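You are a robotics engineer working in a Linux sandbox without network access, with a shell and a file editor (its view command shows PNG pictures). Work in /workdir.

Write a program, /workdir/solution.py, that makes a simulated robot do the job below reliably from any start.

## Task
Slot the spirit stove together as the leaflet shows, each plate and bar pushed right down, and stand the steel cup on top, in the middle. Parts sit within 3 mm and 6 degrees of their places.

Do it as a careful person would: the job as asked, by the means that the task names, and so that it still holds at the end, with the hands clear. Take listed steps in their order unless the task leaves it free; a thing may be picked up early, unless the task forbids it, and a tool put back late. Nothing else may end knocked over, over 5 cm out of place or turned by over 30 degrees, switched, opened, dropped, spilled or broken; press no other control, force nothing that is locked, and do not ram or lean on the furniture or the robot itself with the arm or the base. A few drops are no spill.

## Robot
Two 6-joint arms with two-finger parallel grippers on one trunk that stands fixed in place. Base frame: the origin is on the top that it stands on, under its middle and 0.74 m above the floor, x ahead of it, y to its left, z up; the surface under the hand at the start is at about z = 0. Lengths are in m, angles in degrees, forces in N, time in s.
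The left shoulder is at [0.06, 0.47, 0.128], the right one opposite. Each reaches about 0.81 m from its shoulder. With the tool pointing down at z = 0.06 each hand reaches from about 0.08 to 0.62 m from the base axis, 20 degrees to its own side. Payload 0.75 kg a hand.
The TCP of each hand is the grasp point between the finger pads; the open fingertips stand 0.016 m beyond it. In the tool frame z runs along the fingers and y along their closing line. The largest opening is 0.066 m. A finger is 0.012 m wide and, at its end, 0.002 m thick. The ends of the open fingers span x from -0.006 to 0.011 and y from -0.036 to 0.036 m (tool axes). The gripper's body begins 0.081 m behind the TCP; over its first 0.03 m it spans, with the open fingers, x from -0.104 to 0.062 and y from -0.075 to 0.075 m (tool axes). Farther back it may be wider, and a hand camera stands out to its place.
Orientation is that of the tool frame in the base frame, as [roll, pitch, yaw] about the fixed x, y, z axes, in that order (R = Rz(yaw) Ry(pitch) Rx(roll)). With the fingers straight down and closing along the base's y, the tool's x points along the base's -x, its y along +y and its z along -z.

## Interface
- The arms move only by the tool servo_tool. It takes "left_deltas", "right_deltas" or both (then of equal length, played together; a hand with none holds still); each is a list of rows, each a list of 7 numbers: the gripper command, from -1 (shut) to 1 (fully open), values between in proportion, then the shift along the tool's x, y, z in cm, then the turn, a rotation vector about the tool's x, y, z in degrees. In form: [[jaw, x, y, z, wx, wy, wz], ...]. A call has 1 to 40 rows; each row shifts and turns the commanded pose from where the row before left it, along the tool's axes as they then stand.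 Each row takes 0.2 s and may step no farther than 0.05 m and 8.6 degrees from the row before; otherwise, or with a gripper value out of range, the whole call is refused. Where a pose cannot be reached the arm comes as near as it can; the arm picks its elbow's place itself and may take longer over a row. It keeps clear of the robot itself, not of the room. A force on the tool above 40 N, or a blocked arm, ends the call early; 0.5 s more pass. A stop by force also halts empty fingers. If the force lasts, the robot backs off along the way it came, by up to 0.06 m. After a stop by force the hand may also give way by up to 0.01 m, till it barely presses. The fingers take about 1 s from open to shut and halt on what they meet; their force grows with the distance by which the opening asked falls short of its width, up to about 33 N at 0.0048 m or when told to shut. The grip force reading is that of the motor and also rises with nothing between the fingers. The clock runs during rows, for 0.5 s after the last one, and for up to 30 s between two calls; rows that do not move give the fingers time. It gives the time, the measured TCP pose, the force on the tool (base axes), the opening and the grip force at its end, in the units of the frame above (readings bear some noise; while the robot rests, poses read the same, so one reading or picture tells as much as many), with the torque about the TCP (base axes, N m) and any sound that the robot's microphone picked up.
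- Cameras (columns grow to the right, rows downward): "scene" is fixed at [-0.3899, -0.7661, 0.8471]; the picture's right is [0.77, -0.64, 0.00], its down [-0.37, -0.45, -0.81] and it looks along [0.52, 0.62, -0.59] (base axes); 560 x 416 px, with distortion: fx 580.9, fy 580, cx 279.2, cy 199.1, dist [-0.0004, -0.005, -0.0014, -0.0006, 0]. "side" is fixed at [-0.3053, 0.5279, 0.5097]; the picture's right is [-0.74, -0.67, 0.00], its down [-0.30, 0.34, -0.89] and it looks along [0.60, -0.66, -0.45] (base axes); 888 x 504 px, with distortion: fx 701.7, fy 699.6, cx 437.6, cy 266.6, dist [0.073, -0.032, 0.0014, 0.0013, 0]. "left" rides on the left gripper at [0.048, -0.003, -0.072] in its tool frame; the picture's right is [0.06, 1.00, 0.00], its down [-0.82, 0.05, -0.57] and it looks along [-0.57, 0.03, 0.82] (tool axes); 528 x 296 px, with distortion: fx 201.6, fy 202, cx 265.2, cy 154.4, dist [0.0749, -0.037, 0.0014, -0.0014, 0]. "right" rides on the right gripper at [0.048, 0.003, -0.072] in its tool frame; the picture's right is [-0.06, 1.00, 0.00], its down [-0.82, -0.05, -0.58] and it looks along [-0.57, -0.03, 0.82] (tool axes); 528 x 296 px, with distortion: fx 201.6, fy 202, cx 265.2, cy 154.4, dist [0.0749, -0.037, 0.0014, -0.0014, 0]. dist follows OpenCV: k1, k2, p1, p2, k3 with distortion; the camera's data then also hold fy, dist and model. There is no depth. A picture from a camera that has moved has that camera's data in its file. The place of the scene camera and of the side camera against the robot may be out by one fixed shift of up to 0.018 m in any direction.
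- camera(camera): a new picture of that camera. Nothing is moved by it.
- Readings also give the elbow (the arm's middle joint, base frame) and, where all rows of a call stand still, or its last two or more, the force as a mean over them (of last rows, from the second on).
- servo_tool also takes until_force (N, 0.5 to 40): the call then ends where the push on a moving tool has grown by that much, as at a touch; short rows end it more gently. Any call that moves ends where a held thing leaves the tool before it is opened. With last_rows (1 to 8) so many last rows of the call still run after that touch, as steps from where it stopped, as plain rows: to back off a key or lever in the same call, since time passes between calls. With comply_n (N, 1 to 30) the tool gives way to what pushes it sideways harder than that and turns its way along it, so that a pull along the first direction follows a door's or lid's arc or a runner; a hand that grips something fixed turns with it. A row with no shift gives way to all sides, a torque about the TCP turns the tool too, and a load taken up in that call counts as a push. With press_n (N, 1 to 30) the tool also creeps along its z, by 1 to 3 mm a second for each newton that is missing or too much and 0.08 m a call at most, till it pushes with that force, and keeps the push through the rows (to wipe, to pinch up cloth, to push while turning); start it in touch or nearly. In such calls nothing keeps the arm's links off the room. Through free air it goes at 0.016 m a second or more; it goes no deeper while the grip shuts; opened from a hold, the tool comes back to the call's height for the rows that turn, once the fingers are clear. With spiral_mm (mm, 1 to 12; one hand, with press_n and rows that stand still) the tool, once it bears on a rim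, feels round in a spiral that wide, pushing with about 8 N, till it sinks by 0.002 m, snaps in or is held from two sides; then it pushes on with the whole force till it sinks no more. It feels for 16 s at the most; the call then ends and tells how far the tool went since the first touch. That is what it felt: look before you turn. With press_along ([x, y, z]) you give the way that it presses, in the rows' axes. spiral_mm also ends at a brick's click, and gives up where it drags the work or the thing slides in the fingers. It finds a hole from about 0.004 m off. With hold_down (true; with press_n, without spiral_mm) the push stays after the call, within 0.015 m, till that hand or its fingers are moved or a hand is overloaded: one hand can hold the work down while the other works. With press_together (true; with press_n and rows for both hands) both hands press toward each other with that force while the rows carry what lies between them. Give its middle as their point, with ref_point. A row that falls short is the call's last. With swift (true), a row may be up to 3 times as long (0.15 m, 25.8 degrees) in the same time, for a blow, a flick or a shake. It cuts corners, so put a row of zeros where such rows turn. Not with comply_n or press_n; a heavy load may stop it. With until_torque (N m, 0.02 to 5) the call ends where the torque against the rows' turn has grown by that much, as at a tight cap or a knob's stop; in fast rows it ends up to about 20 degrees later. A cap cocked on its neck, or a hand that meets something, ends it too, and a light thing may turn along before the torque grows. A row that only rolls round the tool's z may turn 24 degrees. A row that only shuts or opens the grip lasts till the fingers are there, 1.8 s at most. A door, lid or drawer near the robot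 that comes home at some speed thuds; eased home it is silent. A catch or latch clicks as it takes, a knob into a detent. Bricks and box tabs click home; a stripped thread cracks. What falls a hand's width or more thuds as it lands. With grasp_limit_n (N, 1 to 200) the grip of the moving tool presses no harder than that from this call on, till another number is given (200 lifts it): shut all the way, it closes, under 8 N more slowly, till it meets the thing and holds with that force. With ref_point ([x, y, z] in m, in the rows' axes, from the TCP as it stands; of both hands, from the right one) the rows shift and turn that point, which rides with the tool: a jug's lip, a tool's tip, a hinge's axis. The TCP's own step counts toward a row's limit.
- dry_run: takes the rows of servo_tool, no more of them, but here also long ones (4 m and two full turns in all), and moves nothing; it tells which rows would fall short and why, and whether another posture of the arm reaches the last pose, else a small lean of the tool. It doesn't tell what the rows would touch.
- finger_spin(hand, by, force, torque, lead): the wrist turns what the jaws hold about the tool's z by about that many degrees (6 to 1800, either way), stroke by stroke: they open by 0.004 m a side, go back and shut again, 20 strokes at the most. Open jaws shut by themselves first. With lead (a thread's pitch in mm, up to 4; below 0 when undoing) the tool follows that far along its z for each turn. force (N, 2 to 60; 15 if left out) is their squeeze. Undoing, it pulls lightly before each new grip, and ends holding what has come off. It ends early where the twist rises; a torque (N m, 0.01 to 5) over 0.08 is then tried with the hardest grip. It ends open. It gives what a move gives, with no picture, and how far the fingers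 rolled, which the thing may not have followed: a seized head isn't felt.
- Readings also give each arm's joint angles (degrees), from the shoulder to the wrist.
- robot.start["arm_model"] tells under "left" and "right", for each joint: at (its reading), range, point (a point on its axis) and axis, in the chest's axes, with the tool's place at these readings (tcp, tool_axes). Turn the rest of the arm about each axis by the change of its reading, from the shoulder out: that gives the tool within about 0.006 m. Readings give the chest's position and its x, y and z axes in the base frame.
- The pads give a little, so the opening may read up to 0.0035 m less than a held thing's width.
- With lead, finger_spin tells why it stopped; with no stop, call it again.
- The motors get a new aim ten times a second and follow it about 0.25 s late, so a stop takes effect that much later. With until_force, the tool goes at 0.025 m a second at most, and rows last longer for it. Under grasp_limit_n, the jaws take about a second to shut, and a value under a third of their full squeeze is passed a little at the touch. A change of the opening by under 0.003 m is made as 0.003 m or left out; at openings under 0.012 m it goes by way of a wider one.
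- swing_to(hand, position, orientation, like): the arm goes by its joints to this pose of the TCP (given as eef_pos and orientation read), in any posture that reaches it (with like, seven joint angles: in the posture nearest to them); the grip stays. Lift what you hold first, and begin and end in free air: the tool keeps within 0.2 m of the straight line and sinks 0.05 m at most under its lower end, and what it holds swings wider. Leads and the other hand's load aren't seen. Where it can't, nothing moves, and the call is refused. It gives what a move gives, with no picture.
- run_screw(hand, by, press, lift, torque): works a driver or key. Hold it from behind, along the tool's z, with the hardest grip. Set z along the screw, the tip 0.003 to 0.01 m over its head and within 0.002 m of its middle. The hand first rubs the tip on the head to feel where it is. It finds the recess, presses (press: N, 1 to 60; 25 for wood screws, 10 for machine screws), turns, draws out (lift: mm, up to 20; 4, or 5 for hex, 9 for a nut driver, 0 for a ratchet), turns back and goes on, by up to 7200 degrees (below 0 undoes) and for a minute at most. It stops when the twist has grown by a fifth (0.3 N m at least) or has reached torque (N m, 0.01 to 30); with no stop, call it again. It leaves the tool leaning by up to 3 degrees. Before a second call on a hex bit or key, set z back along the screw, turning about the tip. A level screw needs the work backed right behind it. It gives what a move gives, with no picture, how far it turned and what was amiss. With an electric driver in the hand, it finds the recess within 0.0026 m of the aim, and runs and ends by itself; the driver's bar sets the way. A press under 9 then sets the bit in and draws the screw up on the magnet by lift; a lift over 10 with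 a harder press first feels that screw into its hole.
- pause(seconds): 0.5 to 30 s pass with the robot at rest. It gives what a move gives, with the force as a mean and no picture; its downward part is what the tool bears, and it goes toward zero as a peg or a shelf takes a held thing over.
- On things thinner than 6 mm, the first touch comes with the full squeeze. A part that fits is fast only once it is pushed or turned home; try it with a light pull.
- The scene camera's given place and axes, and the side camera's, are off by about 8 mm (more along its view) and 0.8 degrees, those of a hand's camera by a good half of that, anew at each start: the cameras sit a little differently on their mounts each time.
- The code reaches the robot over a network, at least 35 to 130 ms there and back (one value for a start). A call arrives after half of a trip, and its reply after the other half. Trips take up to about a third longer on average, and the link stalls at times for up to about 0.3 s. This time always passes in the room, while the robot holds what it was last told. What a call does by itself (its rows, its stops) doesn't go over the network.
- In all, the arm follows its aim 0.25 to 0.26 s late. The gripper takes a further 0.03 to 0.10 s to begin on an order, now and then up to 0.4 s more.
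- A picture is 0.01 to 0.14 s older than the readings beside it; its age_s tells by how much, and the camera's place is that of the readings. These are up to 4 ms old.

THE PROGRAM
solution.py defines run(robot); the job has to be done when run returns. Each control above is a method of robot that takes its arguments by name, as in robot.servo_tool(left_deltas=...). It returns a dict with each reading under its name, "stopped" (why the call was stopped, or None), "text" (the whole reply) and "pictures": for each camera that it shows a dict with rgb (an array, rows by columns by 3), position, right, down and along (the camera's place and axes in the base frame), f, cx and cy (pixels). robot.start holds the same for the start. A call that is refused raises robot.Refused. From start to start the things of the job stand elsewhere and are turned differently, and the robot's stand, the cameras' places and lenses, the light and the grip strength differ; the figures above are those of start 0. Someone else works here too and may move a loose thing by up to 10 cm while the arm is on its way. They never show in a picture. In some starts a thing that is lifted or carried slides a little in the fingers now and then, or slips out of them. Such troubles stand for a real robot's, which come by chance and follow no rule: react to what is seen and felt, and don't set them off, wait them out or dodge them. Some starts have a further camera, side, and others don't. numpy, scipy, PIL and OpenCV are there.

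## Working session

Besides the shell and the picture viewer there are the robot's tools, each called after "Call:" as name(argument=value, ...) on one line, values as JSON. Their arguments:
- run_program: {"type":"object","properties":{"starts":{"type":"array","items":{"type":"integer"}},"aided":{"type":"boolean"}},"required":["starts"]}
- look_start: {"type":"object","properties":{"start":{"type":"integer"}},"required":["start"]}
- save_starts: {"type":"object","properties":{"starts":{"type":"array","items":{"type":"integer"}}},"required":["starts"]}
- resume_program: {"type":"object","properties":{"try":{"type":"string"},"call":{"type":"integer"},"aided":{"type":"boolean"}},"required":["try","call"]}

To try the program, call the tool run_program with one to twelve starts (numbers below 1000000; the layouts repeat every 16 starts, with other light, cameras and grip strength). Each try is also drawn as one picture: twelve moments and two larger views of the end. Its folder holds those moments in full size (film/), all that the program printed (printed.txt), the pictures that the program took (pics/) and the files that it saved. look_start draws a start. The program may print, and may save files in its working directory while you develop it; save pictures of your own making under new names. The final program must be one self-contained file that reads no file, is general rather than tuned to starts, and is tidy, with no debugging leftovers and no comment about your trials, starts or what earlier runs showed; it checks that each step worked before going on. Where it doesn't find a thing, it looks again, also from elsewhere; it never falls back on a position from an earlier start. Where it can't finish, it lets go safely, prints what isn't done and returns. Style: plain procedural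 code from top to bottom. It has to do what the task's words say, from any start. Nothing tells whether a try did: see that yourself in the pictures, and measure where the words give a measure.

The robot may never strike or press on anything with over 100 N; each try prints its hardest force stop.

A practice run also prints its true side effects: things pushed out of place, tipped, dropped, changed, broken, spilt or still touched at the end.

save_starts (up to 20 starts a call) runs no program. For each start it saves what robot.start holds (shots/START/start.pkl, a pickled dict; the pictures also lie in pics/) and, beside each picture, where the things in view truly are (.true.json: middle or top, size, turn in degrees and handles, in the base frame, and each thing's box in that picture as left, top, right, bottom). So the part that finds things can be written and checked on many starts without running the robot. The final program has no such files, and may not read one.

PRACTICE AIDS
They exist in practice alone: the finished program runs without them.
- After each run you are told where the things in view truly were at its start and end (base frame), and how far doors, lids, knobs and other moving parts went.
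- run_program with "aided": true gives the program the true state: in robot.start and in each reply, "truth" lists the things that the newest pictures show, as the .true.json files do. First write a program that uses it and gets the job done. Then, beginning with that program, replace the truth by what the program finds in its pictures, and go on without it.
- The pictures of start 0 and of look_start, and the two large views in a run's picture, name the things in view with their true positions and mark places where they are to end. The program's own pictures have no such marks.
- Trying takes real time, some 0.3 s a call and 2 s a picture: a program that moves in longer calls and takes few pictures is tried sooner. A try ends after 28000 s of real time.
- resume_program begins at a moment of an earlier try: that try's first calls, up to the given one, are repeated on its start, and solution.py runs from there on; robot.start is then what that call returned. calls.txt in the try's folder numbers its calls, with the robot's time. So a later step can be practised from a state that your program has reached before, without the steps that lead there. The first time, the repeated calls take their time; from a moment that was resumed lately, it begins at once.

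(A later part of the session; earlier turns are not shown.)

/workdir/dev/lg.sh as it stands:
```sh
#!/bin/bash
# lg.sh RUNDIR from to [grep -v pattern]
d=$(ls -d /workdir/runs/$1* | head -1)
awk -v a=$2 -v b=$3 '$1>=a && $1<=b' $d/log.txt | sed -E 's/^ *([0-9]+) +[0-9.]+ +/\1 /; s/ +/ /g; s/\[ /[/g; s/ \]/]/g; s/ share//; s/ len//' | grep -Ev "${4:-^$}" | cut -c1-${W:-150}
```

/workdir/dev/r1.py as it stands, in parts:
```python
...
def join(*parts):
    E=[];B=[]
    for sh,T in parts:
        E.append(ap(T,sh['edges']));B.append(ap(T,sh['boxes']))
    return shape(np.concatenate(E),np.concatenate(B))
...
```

```bash
cd /workdir && python3 dev/score.py 022 && grep -H "SETBACK\|STOPPED" runs/022_*/log.txt | grep -v "cannot find" | sed 's/runs.022_//; s/.log.txt//' | cut -c1-130; dev/lg.sh 022_start19 58 66 'rack|rest|TRUE (flame|stove|side|vent|door|steel|long|short)' | head -24; for s in 26; do n=$(grep -m1 "has slipped" runs/022_start$s/log.txt | awk '{print $1}'); dev/lg.sh 022_start$s $((n-5)) $((n+8)) 'rack|rest|TRUE (spirit|stove|side|vent|door|steel|long|short)' | head -30; done
```

```text
022_start16 738 calls OK   burner 1.0, ring 1.0, side 0.5, side 0.6, vent 0.4, door 0.8, long 1.0, short 1.0, cup 2.7 setbacks 2
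022_start17 595 calls OK   burner 0.0, ring 1.0, side 0.8, side 1.4, vent 1.2, door 1.0, long 1.4, short 2.0, cup 1.1 setbacks 1
022_start18 575 calls OK   burner 0.0, ring 1.0, side 1.2, side 1.7, vent 0.4, door 1.4, long 1.4, short 1.4, cup 0.8 setbacks 0
022_start19 1121 calls FAIL burner 123.7/t90, ring 149.4, side 177.2, side 192.9, vent 277.1, door 189.0, long 199.0, short 162.1, cup 260.7 setbacks 13
022_start26 614 calls OK   burner 1.0, ring 1.4, side 1.0, side 0.0, vent 0.9, door 1.3, long 1.0, short 0.0, cup 1.9 setbacks 2
022_start27 624 calls OK   burner 0.0, ring 1.4, side 0.5, side 0.8, vent 0.3, door 0.3, long 1.4, short 1.0, cup 1.8 setbacks 2
022_start30 587 calls OK   burner 1.0, ring 0.0, side 1.1, side 1.4, vent 1.3, door 0.8, long 1.4, short 2.0, cup 0.4 setbacks 0
022_start31 599 calls OK   burner 0.0, ring 1.0, side 1.2, side 0.8, vent 1.2, door 1.0, long 1.0, short 1.0, cup 1.9 setbacks 0
start16:320  391.7 SETBACK the vent plate does not go down
start16:433  508.9 SETBACK the door plate does not go down
start17:104  168.7 SETBACK the flame ring is not where it was
start19: 63  120.5 STOPPED stopped in row 6 (left hand): the held thing left the tool; the commanded pose is now the measured one
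start19: 63  120.5 SETBACK the burner has slipped from the left hand
start26:112  174.2 STOPPED stopped in row 5 (left hand): the held thing left the tool; the commanded pose is now the measured one
start26:112  174.2 SETBACK the flame ring has slipped from the left hand
start26:499  607.3 SETBACK the jaws shut to 13 mm on the short bar
start27:513  620.4 SETBACK the short bar does not go down
start27:524  638.3 SETBACK the short bar is not seen over its place
58 nudge left [-0.1 -0.1 -11.] got [0.3 -0.4 -11.3] rot [-0.1 0. 0.1] z 31.2 Fz 5.9 w 66.0
59 jaws left 0 -> 54.8
60 TRUE spirit burner [351. 312. 22.] P [-148.1 -112.1] yaw 84.0 tilt 0 [3. 41.]
60 steer left z 35.2 err [-1.2 0.6 -2.3] rot [0.3 0.3 0.1] Fz -10.6 w 54.8
61 TRUE spirit burner [352. 311. 35.] P [-149.2 -111.2] yaw 84.0 tilt 0 [16. 54.]
61 steer left z 45.2 err [-0.2 -0.2 0.5] rot [-0.1 -0.2 0.1] Fz -10.2 w 54.8
62 TRUE spirit burner [352. 311. 68.] P [-149.2 -111.2] yaw 84.0 tilt 0 [49. 87.]
62 steer left z 80.2 err [-0.2 0.1 -0.9] rot [0.1 0.1 -0.] Fz -10.0 w 54.8
62 plan burner cost 0.0 left left [0.2 0. 14.7]/-0
62 > set_down left burner pan
63 TRUE spirit burner [299. 278. 28.] P [-99.9 -72.8] yaw -25.0 tilt 90 [-2. 58.]
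63 STOPPED stopped in row 6 (left hand): the held thing left the tool; the commanded pose is now the measured one
63 SETBACK the burner has slipped from the left hand
63 > recover
64 > note_fall burner
65 jaws left 23.0 -> 23.0
65 > lift_clear left
65 > lift_clear right
65 > look_again burner
65 > go_and_watch burner 70 320
66 travel left q [-53.7 -24.2 105.5 0.7 100.6 -6.8] at [193.6 284.5 269.6] err [0.4 -0.3 -1.3]
107 nudge left [-0.7 0.3 -9.1] got [-0.3 -0.2 -9.1] rot [0.2 -0.4 -0.4] z 26.0 Fz 5.7 w 65.5
108 nudge left [-0.6 0.4 -5.5] got [-0.6 0.3 -5.] rot [-0. 0.1 -0.] z 21.0 Fz 6.2 w 65.5
109 jaws left 0 -> 49.1
110 TRUE flame ring [402. 167. 9.] P [162.4 37.8] yaw 42.0 tilt 1 [1. 18.]
110 steer left z 25.2 err [-1.2 1.2 -3.6] rot [0.4 0.5 0.1] Fz -2.7 w 49.1
111 TRUE flame ring [402. 167. 21.] P [162.4 37.8] yaw 42.0 tilt 0 [13. 29.]
111 steer left z 35.2 err [-0.9 1.3 -1.7] rot [0.3 0.3 0.] Fz -9.7 w 49.1
112 TRUE flame ring [405. 169. 8.] P [165.3 39.9] yaw 44.0 tilt 0 [0. 16.]
112 STOPPED stopped in row 5 (left hand): the held thing left the tool; the commanded pose is now the measured one
112 SETBACK the flame ring has slipped from the left hand
112 > recover
113 > note_fall flame ring
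114 jaws left 23.0 -> 23.0
114 > lift_clear left
114 > lift_clear right
114 > look_again flame ring
114 > go_and_watch flame ring 70 320
115 travel left q [-40.8 6.7 75.8 4.1 98.7 7.] at [362. 220.4 256.5] err [-0.6 -0.5 -1.9]
117 fit left/flame ring 0.84 284 tw [-0.1 0.1 0.1 -1.5 3.1 -0.4] chi 6
117 plan flame ring cost 0.0 left left [0. 0. 5.]/0
117 > take flame ring
118 travel left q [-42.6 24.5 81.3 4.1 75.5 16.1] at [411.5 163.2 98.] err [0.7 2.1 2.6]
120 fit left/flame ring 0.61 632 tw [0.7 -0. 0. 0.7 1.7 -0.2] chi 6
```

```bash
cd /workdir && X='rack|rest|TRUE (spirit|flame|stove|side|steel|long|short|door)|/pan'; W=175 dev/lg.sh 022_start16 288 320 "$X" | grep -v TRUE | head -40; W=175 dev/lg.sh 022_start16 288 320 "$X" | grep TRUE | tail -4;  X='rack|rest|TRUE (spirit|flame|stove|side|steel|long|short|vent)|/pan'; W=175 dev/lg.sh 022_start16 414 433 "$X" | grep -v TRUE | tail -16; W=175 dev/lg.sh 022_start16 414 433 "$X" | grep TRUE | tail -3
```

```text
289 fit right/vent plate 0.57 578 tw [-0.4 0.9 -0.1 -0.8 -0.5 -0.4] chi 4
292 nudge left [-0.2 -0.5 -1.1] got [0.1 -0. 0.1] rot [-0.1 0. 0.] z 168.5 Fz 2.6 w 2.6 miss [-0.3 0. -0. -0.3 0.7 90.3]
294 fit right/vent plate 0.56 579 tw [-0.1 0.4 -0.1 -0.6 -0.1 -0.2] chi 1
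297 nudge left [-0.4 -0.3 -7.6] got [-0. 0.3 -7.] rot [-0.2 -0. 0.1] z 161.9 Fz 3.5 w 2.6 miss [-0.3 -0. 0. -0.6 0.6 83.6]
297 > push_home left vent plate pan
298 nudge left [-0.3 -0.1 -3.] got [0.2 -0.6 -0.6] rot [-0.1 -0.1 0.1] z 161.3 Fz 3.6 w 2.6 miss [-0.2 -0.1 0.2 0. 1.1 83.]
299 nudge left [-0.5 0.2 -3.] got [0.1 -0.7 -1.1] rot [-0.2 -0.1 0.] z 160.1 Fz 3.5 w 2.6 miss [-0. -0.3 0.2 0.9 1.6 81.8]
300 nudge left [-0.6 0.7 -3.] got [-0.1 1. -3.4] rot [0. 0.1 0.1] z 156.8 Fz 3.6 w 2.6 miss [-0.1 -0.3 0.3 -0. 1.1 78.4]
301 nudge left [-0.4 0.2 -3.] got [-0.6 0.6 -4.3] rot [0.1 -0. 0.1] z 152.4 Fz 2.8 w 2.6 miss [-0.1 -0.2 0.4 -0.5 0.3 74.1]
302 nudge left [-0.2 -0.2 -3.] got [-0.5 -0.7 -0.4] rot [-0.2 -0. 0.] z 152.1 Fz 3.8 w 2.6 miss [-0. -0.4 0.4 0.5 0.2 73.7]
303 nudge left [-0. 0.3 -3.] got [-0.8 0.5 -3.6] rot [0. 0.1 0.1] z 148.5 Fz 3.8 w 2.6 miss [-0.1 -0.4 0.5 0.3 -0.8 70.2]
304 nudge left [0.5 0. -3.] got [0.1 0.4 -2.5] rot [-0. -0. -0.] z 146.0 Fz 3.3 w 2.6 miss [-0.1 -0.4 0.4 -0.1 -0.8 67.6]
305 nudge left [0.4 -0.2 -8.] got [0.2 -0.7 -5.2] rot [-0.4 -0.2 0.] z 140.7 Fz 2.6 w 2.6 miss [0.2 -0.6 0.5 0.8 0. 62.4]
306 nudge left [0.1 0.5 -8.] got [0. 0.4 -6.5] rot [-0.2 -0. 0.4] z 134.2 Fz 3.8 w 2.6 miss [0.3 -0.8 0.8 0.7 0. 55.9]
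307 nudge left [0.1 0.4 -8.] got [-0.2 1. -6.5] rot [-0.1 0. 0.] z 127.7 Fz 3.8 w 2.6 miss [0.4 -0.9 0.9 -0.1 -0.5 49.4]
308 nudge left [0.2 -0. -3.] got [-0. 0.1 -2.3] rot [-0.1 -0.1 0.1] z 125.4 Fz 3.7 w 2.6 miss [0.5 -1. 0.9 -0. -0.4 47.]
309 nudge left [0.2 -0. -3.] got [0.4 -0.6 -0.7] rot [-0.2 -0. 0.] z 124.7 Fz 4.0 w 2.6 miss [0.6 -1.2 1. 0.7 0.2 46.3]
310 nudge left [0. 0.4 -3.] got [-0.1 0.5 -3.] rot [-0. -0.1 0.1] z 121.7 Fz 5.9 w 2.6 miss [0.7 -1.2 1. 0.2 0.1 43.3]
311 nudge left [-0. 0.1 -3.] got [0.3 -0.8 -0.8] rot [-0.3 -0.1 0.1] z 120.9 Fz 4.6 w 2.6 miss [0.9 -1.5 1.1 1.2 0.9 42.5]
312 nudge left [-0.2 0.8 -3.] got [0.1 1. -3.2] rot [0.1 -0. 0.1] z 117.7 Fz 7.7 w 2.6 miss [0.9 -1.3 1.1 0.1 0.7 39.3]
313 nudge left [-0.3 0.2 -3.] got [-0.7 -1.6 -1.2] rot [-0.4 -0.1 -0.] z 116.5 Fz 11.2 w 2.6 miss [1.1 -1.7 1.1 2.3 0.9 38.1]
314 nudge left [0. -0. -3.] got [-0. -0.6 -1.2] rot [-0.2 -0. 0.] z 115.3 Fz 11.5 w 2.6 miss [1.2 -1.9 1.2 3.1 1.2 36.9]
315 nudge left [0. -0. -3.] got [-0.9 -1.5 -1.4] rot [-0.5 -0. -0.] z 113.9 Fz 13.6 w 2.6 miss [1.4 -2.4 1.1 5.4 1. 35.5]
316 nudge left [0. 0. 3.5] got [-0.1 0. -0.] rot [0. 0. 0.] z 113.9 Fz 7.2 w 2.6 miss [1.4 -2.4 1.1 5.4 0.9 35.5]
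318 fit right/vent plate 0.58 424 tw [0. 3.2 0.2 -4.5 0.2 -1.] chi 47
320 offset vent plate [3.8 35.3]
320 SETBACK the vent plate does not go down
320 > recover
314 TRUE vent plate [202. 33. 80.] P [-50.9 0.4] yaw -108.0 tilt 2 [40. 120.]
315 TRUE vent plate [202. 31. 79.] P [-50.3 -1.4] yaw -108.0 tilt 3 [38. 120.]
316 TRUE vent plate [201. 31. 79.] P [-51.2 -1.8] yaw -108.0 tilt 3 [37. 120.]
317 TRUE vent plate [201. 32. 79.] P [-51.5 -0.8] yaw -108.0 tilt 3 [37. 120.]
418 nudge right [-0.6 -0.2 -8.] got [-0.6 -0.7 -8.7] rot [-0.1 -0. 0.2] z 133.0 Fz 3.2 w 2.5 miss [-0.1 -0.2 0.7 -0.4 -0.8 54.8]
419 nudge right [-0.3 0.3 -8.] got [-0. -0.2 -5.3] rot [0.3 -0.2 0.1] z 127.8 Fz 4.0 w 2.5 miss [-0.2 -0.5 0.8 -0.2 -0.9 49.5]
420 nudge right [-0.4 0.1 -3.] got [0.1 0.1 -2.5] rot [0.1 -0. 0.] z 125.3 Fz 4.3 w 2.5 miss [-0.2 -0.6 0.8 0.1 -1. 47.]
421 nudge right [-0.5 0.1 -3.] got [-0.5 -0.5 -3.4] rot [0. 0. 0.] z 121.9 Fz 4.6 w 2.5 miss [-0.2 -0.6 0.9 -0.6 -0.7 43.6]
422 nudge right [-0.2 0.4 -3.] got [0.2 0.5 -0.4] rot [0.2 -0.2 0.] z 121.5 Fz 5.3 w 2.5 miss [-0.3 -0.8 0.9 0.2 -0.8 43.2]
423 nudge right [-0.4 -0. -3.] got [0.1 -0.1 -1.6] rot [0.1 -0. 0.] z 119.9 Fz 4.3 w 2.5 miss [-0.3 -0.9 0.9 0.3 -0.9 41.7]
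424 nudge right [-0.5 -0. -3.] got [-0.3 -0.2 -2.9] rot [0.1 -0. 0.] z 117.0 Fz 3.6 w 2.5 miss [-0.3 -1. 0.9 0.1 -0.7 38.8]
425 nudge right [-0.3 0. -3.] got [-1. 0.4 -1.8] rot [0.1 -0. 0.] z 115.2 Fz 3.7 w 2.5 miss [-0.3 -1.1 1. 0.3 0.3 37.]
426 nudge right [0.1 -0.2 -3.] got [-0. 0.4 -0.5] rot [0.1 -0. 0.] z 114.7 Fz 5.1 w 2.5 miss [-0.3 -1.2 1. 0.8 0.5 36.5]
427 nudge right [0.1 -0.5 -3.] got [-0.1 0.2 -1.8] rot [0.1 -0. -0.1] z 112.9 Fz 6.6 w 2.5 miss [-0.2 -1.4 0.9 1.1 0.6 34.7]
428 nudge right [0.1 -0.7 -3.] got [0.1 -0.2 -0.4] rot [0.3 -0.1 0.1] z 112.5 Fz 13.4 w 2.5 miss [-0.2 -1.6 1.1 1.3 0.5 34.3]
429 nudge right [0. 0. 4.1] got [0. -0.1 0.] rot [-0. 0. 0.] z 112.5 Fz 3.0 w 2.5 miss [-0.2 -1.6 1.1 1.2 0.5 34.3]
431 fit left/door plate 0.73 425 tw [-0.1 -0.1 -0.2 0.4 0. 0.1] chi 0
433 offset door plate [2.6 35.7]
433 SETBACK the door plate does not go down
433 > recover
428 TRUE door plate [297. 0. 78.] P [49.6 0.2] yaw 72.0 tilt 2 [38. 118.]
430 TRUE door plate [297. -1. 78.] P [50. -0.8] yaw 72.0 tilt 2 [38. 118.]
432 TRUE door plate [297. -1. 77.] P [50. -0.8] yaw 72.0 tilt 1 [38. 117.]
```

```bash
cd /workdir && grep -h "SET .*side" runs/022_*/log.txt | awk '{$1=$2=$3=$4=$5=$6="";print}' | tr -s ' ' | paste - - ; grep -h "SET cup" runs/022_*/log.txt | cut -c12-; X='rack|rest|TRUE (spirit|flame|stove|side|steel|long|door|vent)|/pan'; W=175 dev/lg.sh 022_start27 488 526 "$X" | grep -v "^... *steer\|travel" | awk '!/TRUE/ || ++c%3==0' | head -44
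```

```text
 [-0.1 0.2 0.2 0.2 0.1 -0.2]	 [ 0. 0.1 0.3 0.1 -0.2 0.2]
 [-0. 0.2 -0.1 -0.1 -0.2 -0.4]	 [-0.3 0. -0.5 0.1 -0.4 -0.1]
 [ 0. -0.1 0.4 0. -0.2 0. ]	 [ 0.1 -0. 0.2 0.1 -0. -0.1]
 [ 0.5 -0.1 -0. -0.1 0.2 -0.3]	 [ 0. -0.1 -0.4 -0.3 0.1 -0. ]
 [ 1.7 0.1 -0.3 0.4 -0.1 0.1]	 [ 0. 0.2 0.5 0.3 0.3 -0.5]
 [-0.2 0.1 -0.1 -0.3 0.1 0.1]	 [ 0.5 0.1 -0.2 -0.2 -0.1 0.1]
 [ 0. 0. -0. 0.1 -0. -0.3]	 [-0. 0.3 -0.7 0.5 -0.5 -0.1]
SET cup [-0.2 -0.2 -0.  -1.6  0.   0.3]
SET cup [-0.1  0.1  0.   0.2  1.   0.5]
SET cup [-0.2 -0.3  0.  -0.   0.3  0.2]
SET cup [-0.1 -0.1  0.  -0.   0.5  0.1]
SET cup [-0.1 -0.3  0.  -0.8  0.2  0.3]
SET cup [-0.1 -0.1  0.  -0.5  0.4  0.4]
SET cup [ 0.  -0.3 -0.  -0.5  0.5  0.2]
SET cup [-0.2 -0.2  0.  -0.5  0.7  0.1]
490 nudge right [2.3 2.6 -5.8] got [0.6 0.7 -4.] rot [-0.2 0.1 0.5] z 141.5 Fz -4.6 w 1.9 miss [0.3 0.5 -0.1 0.2 2.7 47.7]
491 TRUE short pot bar [270. 4. 128.] P [1.4 -0.1] yaw 140.0 tilt 1 [115. 141.]
492 fit left/short bar 0.64 296 tw [-0. 0.1 0.2 0.4 0.1 -0.9] chi 5
495 nudge right [-0. 0.9 -7.7] got [1.3 2.6 -3.9] rot [0.5 -0.3 0.1] z 137.2 Fz 5.6 w 1.9 miss [-0.5 0.4 0.2 0.3 -1.3 42.8]
497 fit left/short bar 0.62 287 tw [-0. 0.3 0.1 -0.3 0. -0.2] chi 1
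498 TRUE short pot bar [271. 7. 122.] P [0.2 2.8] yaw 140.0 tilt 0 [109. 136.]
500 nudge right [-0.6 -0.5 -8.3] got [0.1 0.4 -7.1] rot [0.1 -0.1 -0.] z 128.5 Fz 5.2 w 1.9 miss [-0.5 0.5 0.2 0.2 -1.5 34.2]
500 > push_home right short bar pan
501 nudge right [-0.4 -0.5 -3.] got [-0.3 -0.6 -4.5] rot [-0.2 0.1 -0.] z 124.0 Fz 5.7 w 1.9 miss [-0.3 0.5 0.2 -0. -0.7 29.7]
502 TRUE short pot bar [271. 6. 107.] P [0.9 2.1] yaw 140.0 tilt 0 [94. 120.]
502 nudge right [-0.3 -0.3 -3.] got [-0. -0.6 -3.7] rot [-0.1 0.1 -0.] z 120.3 Fz 5.9 w 1.9 miss [-0.2 0.5 0.2 -0.4 -0.2 26.]
503 nudge right [-0.3 0.1 -3.] got [0.1 0.4 -1.8] rot [0.2 -0.1 -0.] z 118.5 Fz 4.6 w 1.9 miss [-0.4 0.5 0.2 -0.3 -0.7 24.2]
504 nudge right [-0.4 -0.2 -3.] got [-0.4 -0.8 -4.4] rot [-0.2 0.1 0.1] z 114.1 Fz 4.8 w 1.9 miss [-0.2 0.5 0.3 -0.5 0.4 19.8]
505 TRUE short pot bar [271. 6. 99.] P [0.9 2.1] yaw 140.0 tilt 0 [86. 112.]
505 nudge right [-0.1 0.3 -3.] got [-0.1 0.5 -1.9] rot [0.2 -0.1 -0.] z 112.2 Fz 5.8 w 1.9 miss [-0.4 0.5 0.3 -0.1 -0. 17.9]
506 nudge right [-0.1 0. -3.] got [0.5 0.7 -1.8] rot [0.2 -0. -0.] z 110.4 Fz 5.5 w 1.9 miss [-0.6 0.4 0.3 0. -1. 16.1]
507 nudge right [-0.3 -0.4 -3.] got [-0.4 -0.6 -3.5] rot [-0.1 0.1 -0.] z 106.9 Fz 6.2 w 1.9 miss [-0.5 0.4 0.3 -0.1 -0.2 12.6]
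508 TRUE short pot bar [271. 7. 93.] P [0.2 2.8] yaw 140.0 tilt 0 [80. 107.]
508 nudge right [-0.1 -0.1 -3.] got [0.5 0.7 -0.4] rot [0.2 -0.1 -0.1] z 106.5 Fz 14.8 w 1.9 miss [-0.7 0.4 0.2 -0. -1.2 12.2]
509 nudge right [0. 0. 4.1] got [-0.1 -0.2 0.] rot [0. -0. -0.] z 106.5 Fz 4.5 w 1.9 miss [-0.7 0.4 0.2 -0.1 -1. 12.2]
511 fit left/short bar 0.62 254 tw [0.1 0.2 0.1 -0.4 -0.1 -0.2] chi 1
513 offset short bar [1.4 12.5]
513 SETBACK the short bar does not go down
513 > recover
514 > lift_clear left
514 > lift_clear right
516 TRUE short pot bar [271. 6. 115.] P [0.9 2.1] yaw 140.0 tilt 0 [102. 128.]
516 plan short bar cost 0.2 right right [-17.6 0. 10.7]/-0
516 > set_down right short bar pan
518 > go_and_watch short bar
519 TRUE short pot bar [286. -433. 276.] P [300.2 -319.4] yaw 8.0 tilt 10 [253. 299.]
524 SETBACK the short bar is not seen over its place
524 > recover
525 > lift_clear left
525 > lift_clear right
525 plan short bar cost 0.2 right right [-17.6 0. 10.7]/-0
525 > set_down right short bar pan
526 TRUE short pot bar [276. 0. 148.] P [8.6 0.8] yaw -41.0 tilt 1 [134. 162.]
```

```bash
cd /workdir && X='rack|rest|TRUE (spirit|stove|side|steel|long|door|vent|short)|/pan'; W=175 dev/lg.sh 022_start17 99 110 "$X" | head -14; W=175 dev/lg.sh 021_start4 101 110 "$X" | head -12;  X='rest|TRUE (spirit|stove|side|steel|long|door|vent|flame)|/pan'; W=175 dev/lg.sh 022_start26 484 514 "$X" | head -44; SRC= RAW=1 COLS=4 python3 dev/ov.py 022_start17 102,104 flame
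```

```text
99 travel left q [-40.6 37.1 59.3 -2.5 83.8 137.1] at [459.7 121.3 99.8] err [1.8 -1.2 4.4]
101 fit left/flame ring 0.66 605 tw [0. -0.2 0.3 -0.3 -0.6 -0.9] chi 1
102 TRUE flame ring [500. 148. 8.] P [179.8 34.6] yaw -32.0 tilt 0 [0. 16.]
102 steer left z 53.4 err [-0. -1.1 1.4] rot [0. -0. -0.2] Fz 7.4 w 66.0
104 fit left/flame ring 0.13 798 tw [0.1 -0.1 -0.8 -2.3 -0.4 0.3] chi 28
104 fit left/flame ring 0.63 516 tw [-0.2 0.2 -0.6 -0. 1.2 -1.3] chi 2
104 detect flame ring True [504.2 151.1 -0.9]
104 SETBACK the flame ring is not where it was
104 > recover
105 > lift_clear left
105 > lift_clear right
105 > look_again flame ring
105 > go_and_watch flame ring 70 320
106 travel left q [-33.3 30.5 50.5 -2.7 99.2 14.9] at [474.8 189.6 194.] err [-1.5 0.2 -8.3]
101 travel left q [-38.6 13.2 98.5 -1.7 68.9 6.9] at [372.5 212.7 94.2] err [-1.7 -0. -1.1]
103 fit left/flame ring 0.66 594 tw [0. -0. -0.3 -0.1 0.5 -0.4] chi 1
104 TRUE flame ring [356. 142. 8.] P [-114.7 -89.3] yaw 143.0 tilt 0 [0. 16.]
104 steer left z 53.4 err [1. -0.2 5.4] rot [-0.5 -0.5 0.2] Fz 5.2 w 65.5
106 fit left/flame ring 0.14 682 tw [-0. -0. 0.1 9.5 -13.5 0.1] chi 1570
106 fit left/flame ring 0.61 187 tw [0. 0. -0.1 0.4 0.9 0.] chi 0
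106 detect flame ring True [357.4 141.9 -0.2]
106 SETBACK the flame ring is not where it was
106 > recover
107 > lift_clear left
107 > lift_clear right
107 > look_again flame ring
484 travel left q [-61.9 62.6 11.2 -19. 108.6 -91.9] at [267. -52.1 124.6] err [-9.6 14.2 12.5]
486 fit left/second rack 0.73 2769 tw [0.2 0.1 0.1 0.3 -3.6 0.4] chi 2
487 steer left z 73.0 err [0.3 3.8 -6.8] rot [1.1 0.4 0.] Fz 1.1 w 26.0
489 fit left/second rack 0.72 3673 tw [0.1 -0.1 0. -0.3 5.8 2.3] chi 117
490 steer left z 63.0 err [-0.4 -0.6 7.9] rot [-0.7 -0.1 0.1] Fz -4.2 w 26.0
491 nudge left [0.4 0.7 -15.9] got [-0.1 -0.1 -14.] rot [0.1 0. 0.3] z 56.9 Fz 4.7 w 26.0
492 nudge left [0.3 0.4 -11.4] got [-0.4 -0.3 -11.6] rot [-0.4 -0.2 -0.5] z 45.3 Fz 0.8 w 26.0
493 nudge left [0.4 0.7 -5.3] got [0.1 0.3 -2.7] rot [0.1 0. -0.] z 42.6 Fz 5.7 w 26.0
494 nudge left [0.4 0.5 -2.6] got [-0.4 0.9 -4.8] rot [0.2 0.1 0.1] z 37.7 Fz 5.0 w 26.0
495 TRUE short pot bar [273. -66. 25.] P [37.5 -197.4] yaw 24.0 tilt 0 [12. 38.]
495 jaws left 0 -> 13.0
496 jaws left 26 -> 26.0
497 steer left z 37.8 err [-0.5 0.5 -2.2] rot [0.3 0.3 0.2] Fz -2.7 w 26.0
498 TRUE short pot bar [272. -65. 25.] P [36.4 -196.4] yaw 23.0 tilt 1 [12. 38.]
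498 jaws left 0 -> 13.0
499 TRUE short pot bar [272. -65. 25.] P [36.4 -196.4] yaw 23.0 tilt 0 [12. 38.]
499 jaws left 26 -> 26.0
499 SETBACK the jaws shut to 13 mm on the short bar
499 > recover
500 > lift_clear left
501 steer left z 41.0 err [-0.6 1. -4.] rot [0.4 0.3 -0.2] Fz -5.0 w 26.0
502 steer left z 51.0 err [-0.3 0.9 -1.4] rot [0.3 0.2 0.1] Fz -8.9 w 26.0
503 steer left z 86.0 err [0.7 -0.3 -1.] rot [-0.2 0. 0.2] Fz -8.2 w 26.0
503 > lift_clear right
503 plan short bar cost 4.1 left left [-40. 0. 15.]/-22
503 > take short bar
504 travel left q [-64. 62.3 11.1 -18.9 107.9 -94.2] at [258.2 -77.3 124.5] err [0.2 -0.8 12.]
506 fit left/second rack 0.71 2822 tw [-0. 0.1 -0.1 -4.5 -3.4 2.2] chi 110
507 steer left z 73.1 err [-1.5 1.4 -3.3] rot [0.9 0.1 -0.4] Fz -6.9 w 26.0
509 fit left/second rack 0.72 2831 tw [-0.1 -0. -0.3 5.3 1.7 0.7] chi 97
510 steer left z 63.1 err [1.6 -0.2 5.6] rot [-0.4 0.1 0.3] Fz 2.3 w 26.0
511 nudge left [-1.6 0.2 -13.6] got [-3.3 -0.7 -13.4] rot [-0.3 0.1 -0.3] z 55.3 Fz 3.0 w 26.0
512 nudge left [1. 0.6 -9.8] got [-0.1 -0.1 -7.7] rot [-0.2 -0.1 0.1] z 47.6 Fz 4.0 w 26.0
513 nudge left [1.1 0.7 -7.6] got [0.2 1. -7.5] rot [-0. -0. -0.1] z 40.1 Fz 2.4 w 26.0
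514 TRUE short pot bar [272. -65. 25.] P [36.4 -196.4] yaw 24.0 tilt 1 [12. 38.]
514 jaws left 0 -> 2.0
```

View /workdir/v/a.png

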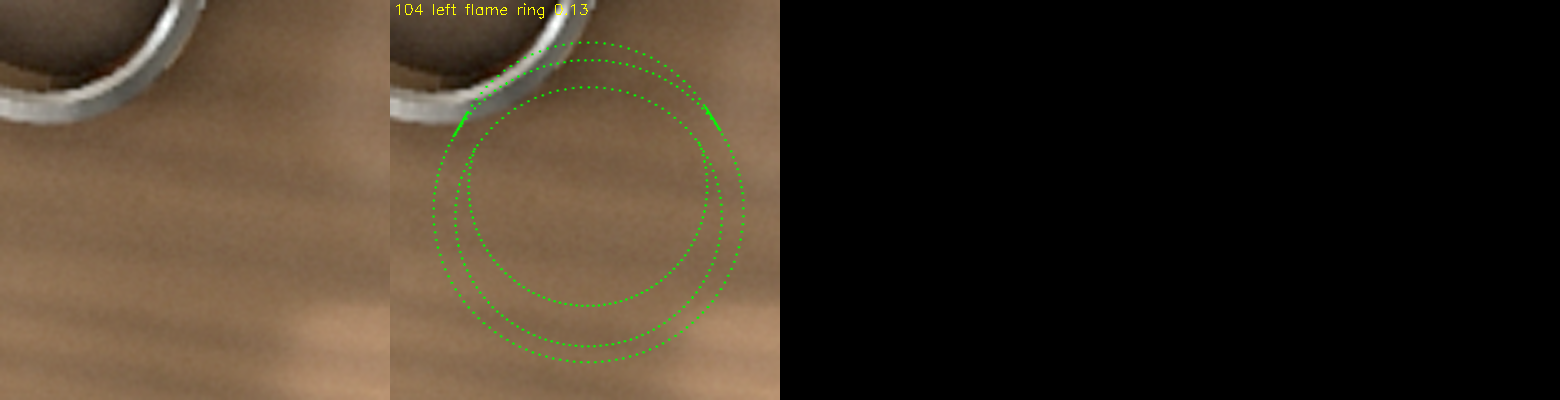

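```bash
cd /workdir && for d in runs/019* runs/02*; do python3 - $d <<'E'
import sys,re
L=open(sys.argv[1]+'/log.txt').read().split('\n');ctx='';o=[]
for l in L:
    m=re.search(r'> (take|set_down|go_and_watch|pass_over|survey) ?(.*)',l)
    if m: ctx=m[1][:4]+':'+m[2][:14]
    if ' plan ' in l: cost=re.search(r'cost (\S+)',l)[1]
    m=re.search(r'travel (\w+) q \[(.*?)\]',l)
    if m and float(m[2].split()[2])<36: o.append('%s %s %s%s'%(ctx,m[1][0],m[2].split()[2],'' if ctx[:2] in('go','su','') else ' c'+cost))
if o: print(sys.argv[1][5:],' | '.join(o))
E
done
```

```text
020_start10 take:short bar l 11.5 c4.1
021_start15 take:short bar l 25.1 c2.3
022_start19 go_a:burner 70 320 r 26.2 | go_a:burner 70 320 r 11.1 | go_a:burner 70 320 r 26.2 | go_a:burner 70 320 r 11.1 | go_a:burner 70 320 r 26.2 | go_a:burner 70 320 r 11.1 | go_a:burner 70 320 r 26.2 | go_a:burner 70 320 r 11.1 | go_a:burner 70 320 r 26.2 | go_a:burner 70 320 r 11.1 | go_a:burner 70 320 r 26.2 | go_a:burner 70 320 r 11.1 | go_a:burner 70 320 r 26.2 | go_a:burner 70 320 r 11.1 | go_a:burner 70 320 r 26.2 | go_a:burner 70 320 r 11.1 | go_a:burner 70 320 r 26.2 | go_a:burner 70 320 r 11.1 | go_a:burner 70 320 r 26.2 | go_a:burner 70 320 r 11.1 | go_a:burner 70 320 r 26.2 | go_a:burner 70 320 r 11.1 | go_a:burner 70 320 r 26.2 | go_a:burner 70 320 r 11.1
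022_start26 take:short bar l 11.2 c3.6 | take:short bar l 11.1 c4.1
022_start31 take:short bar l 27.1 c2.4
```

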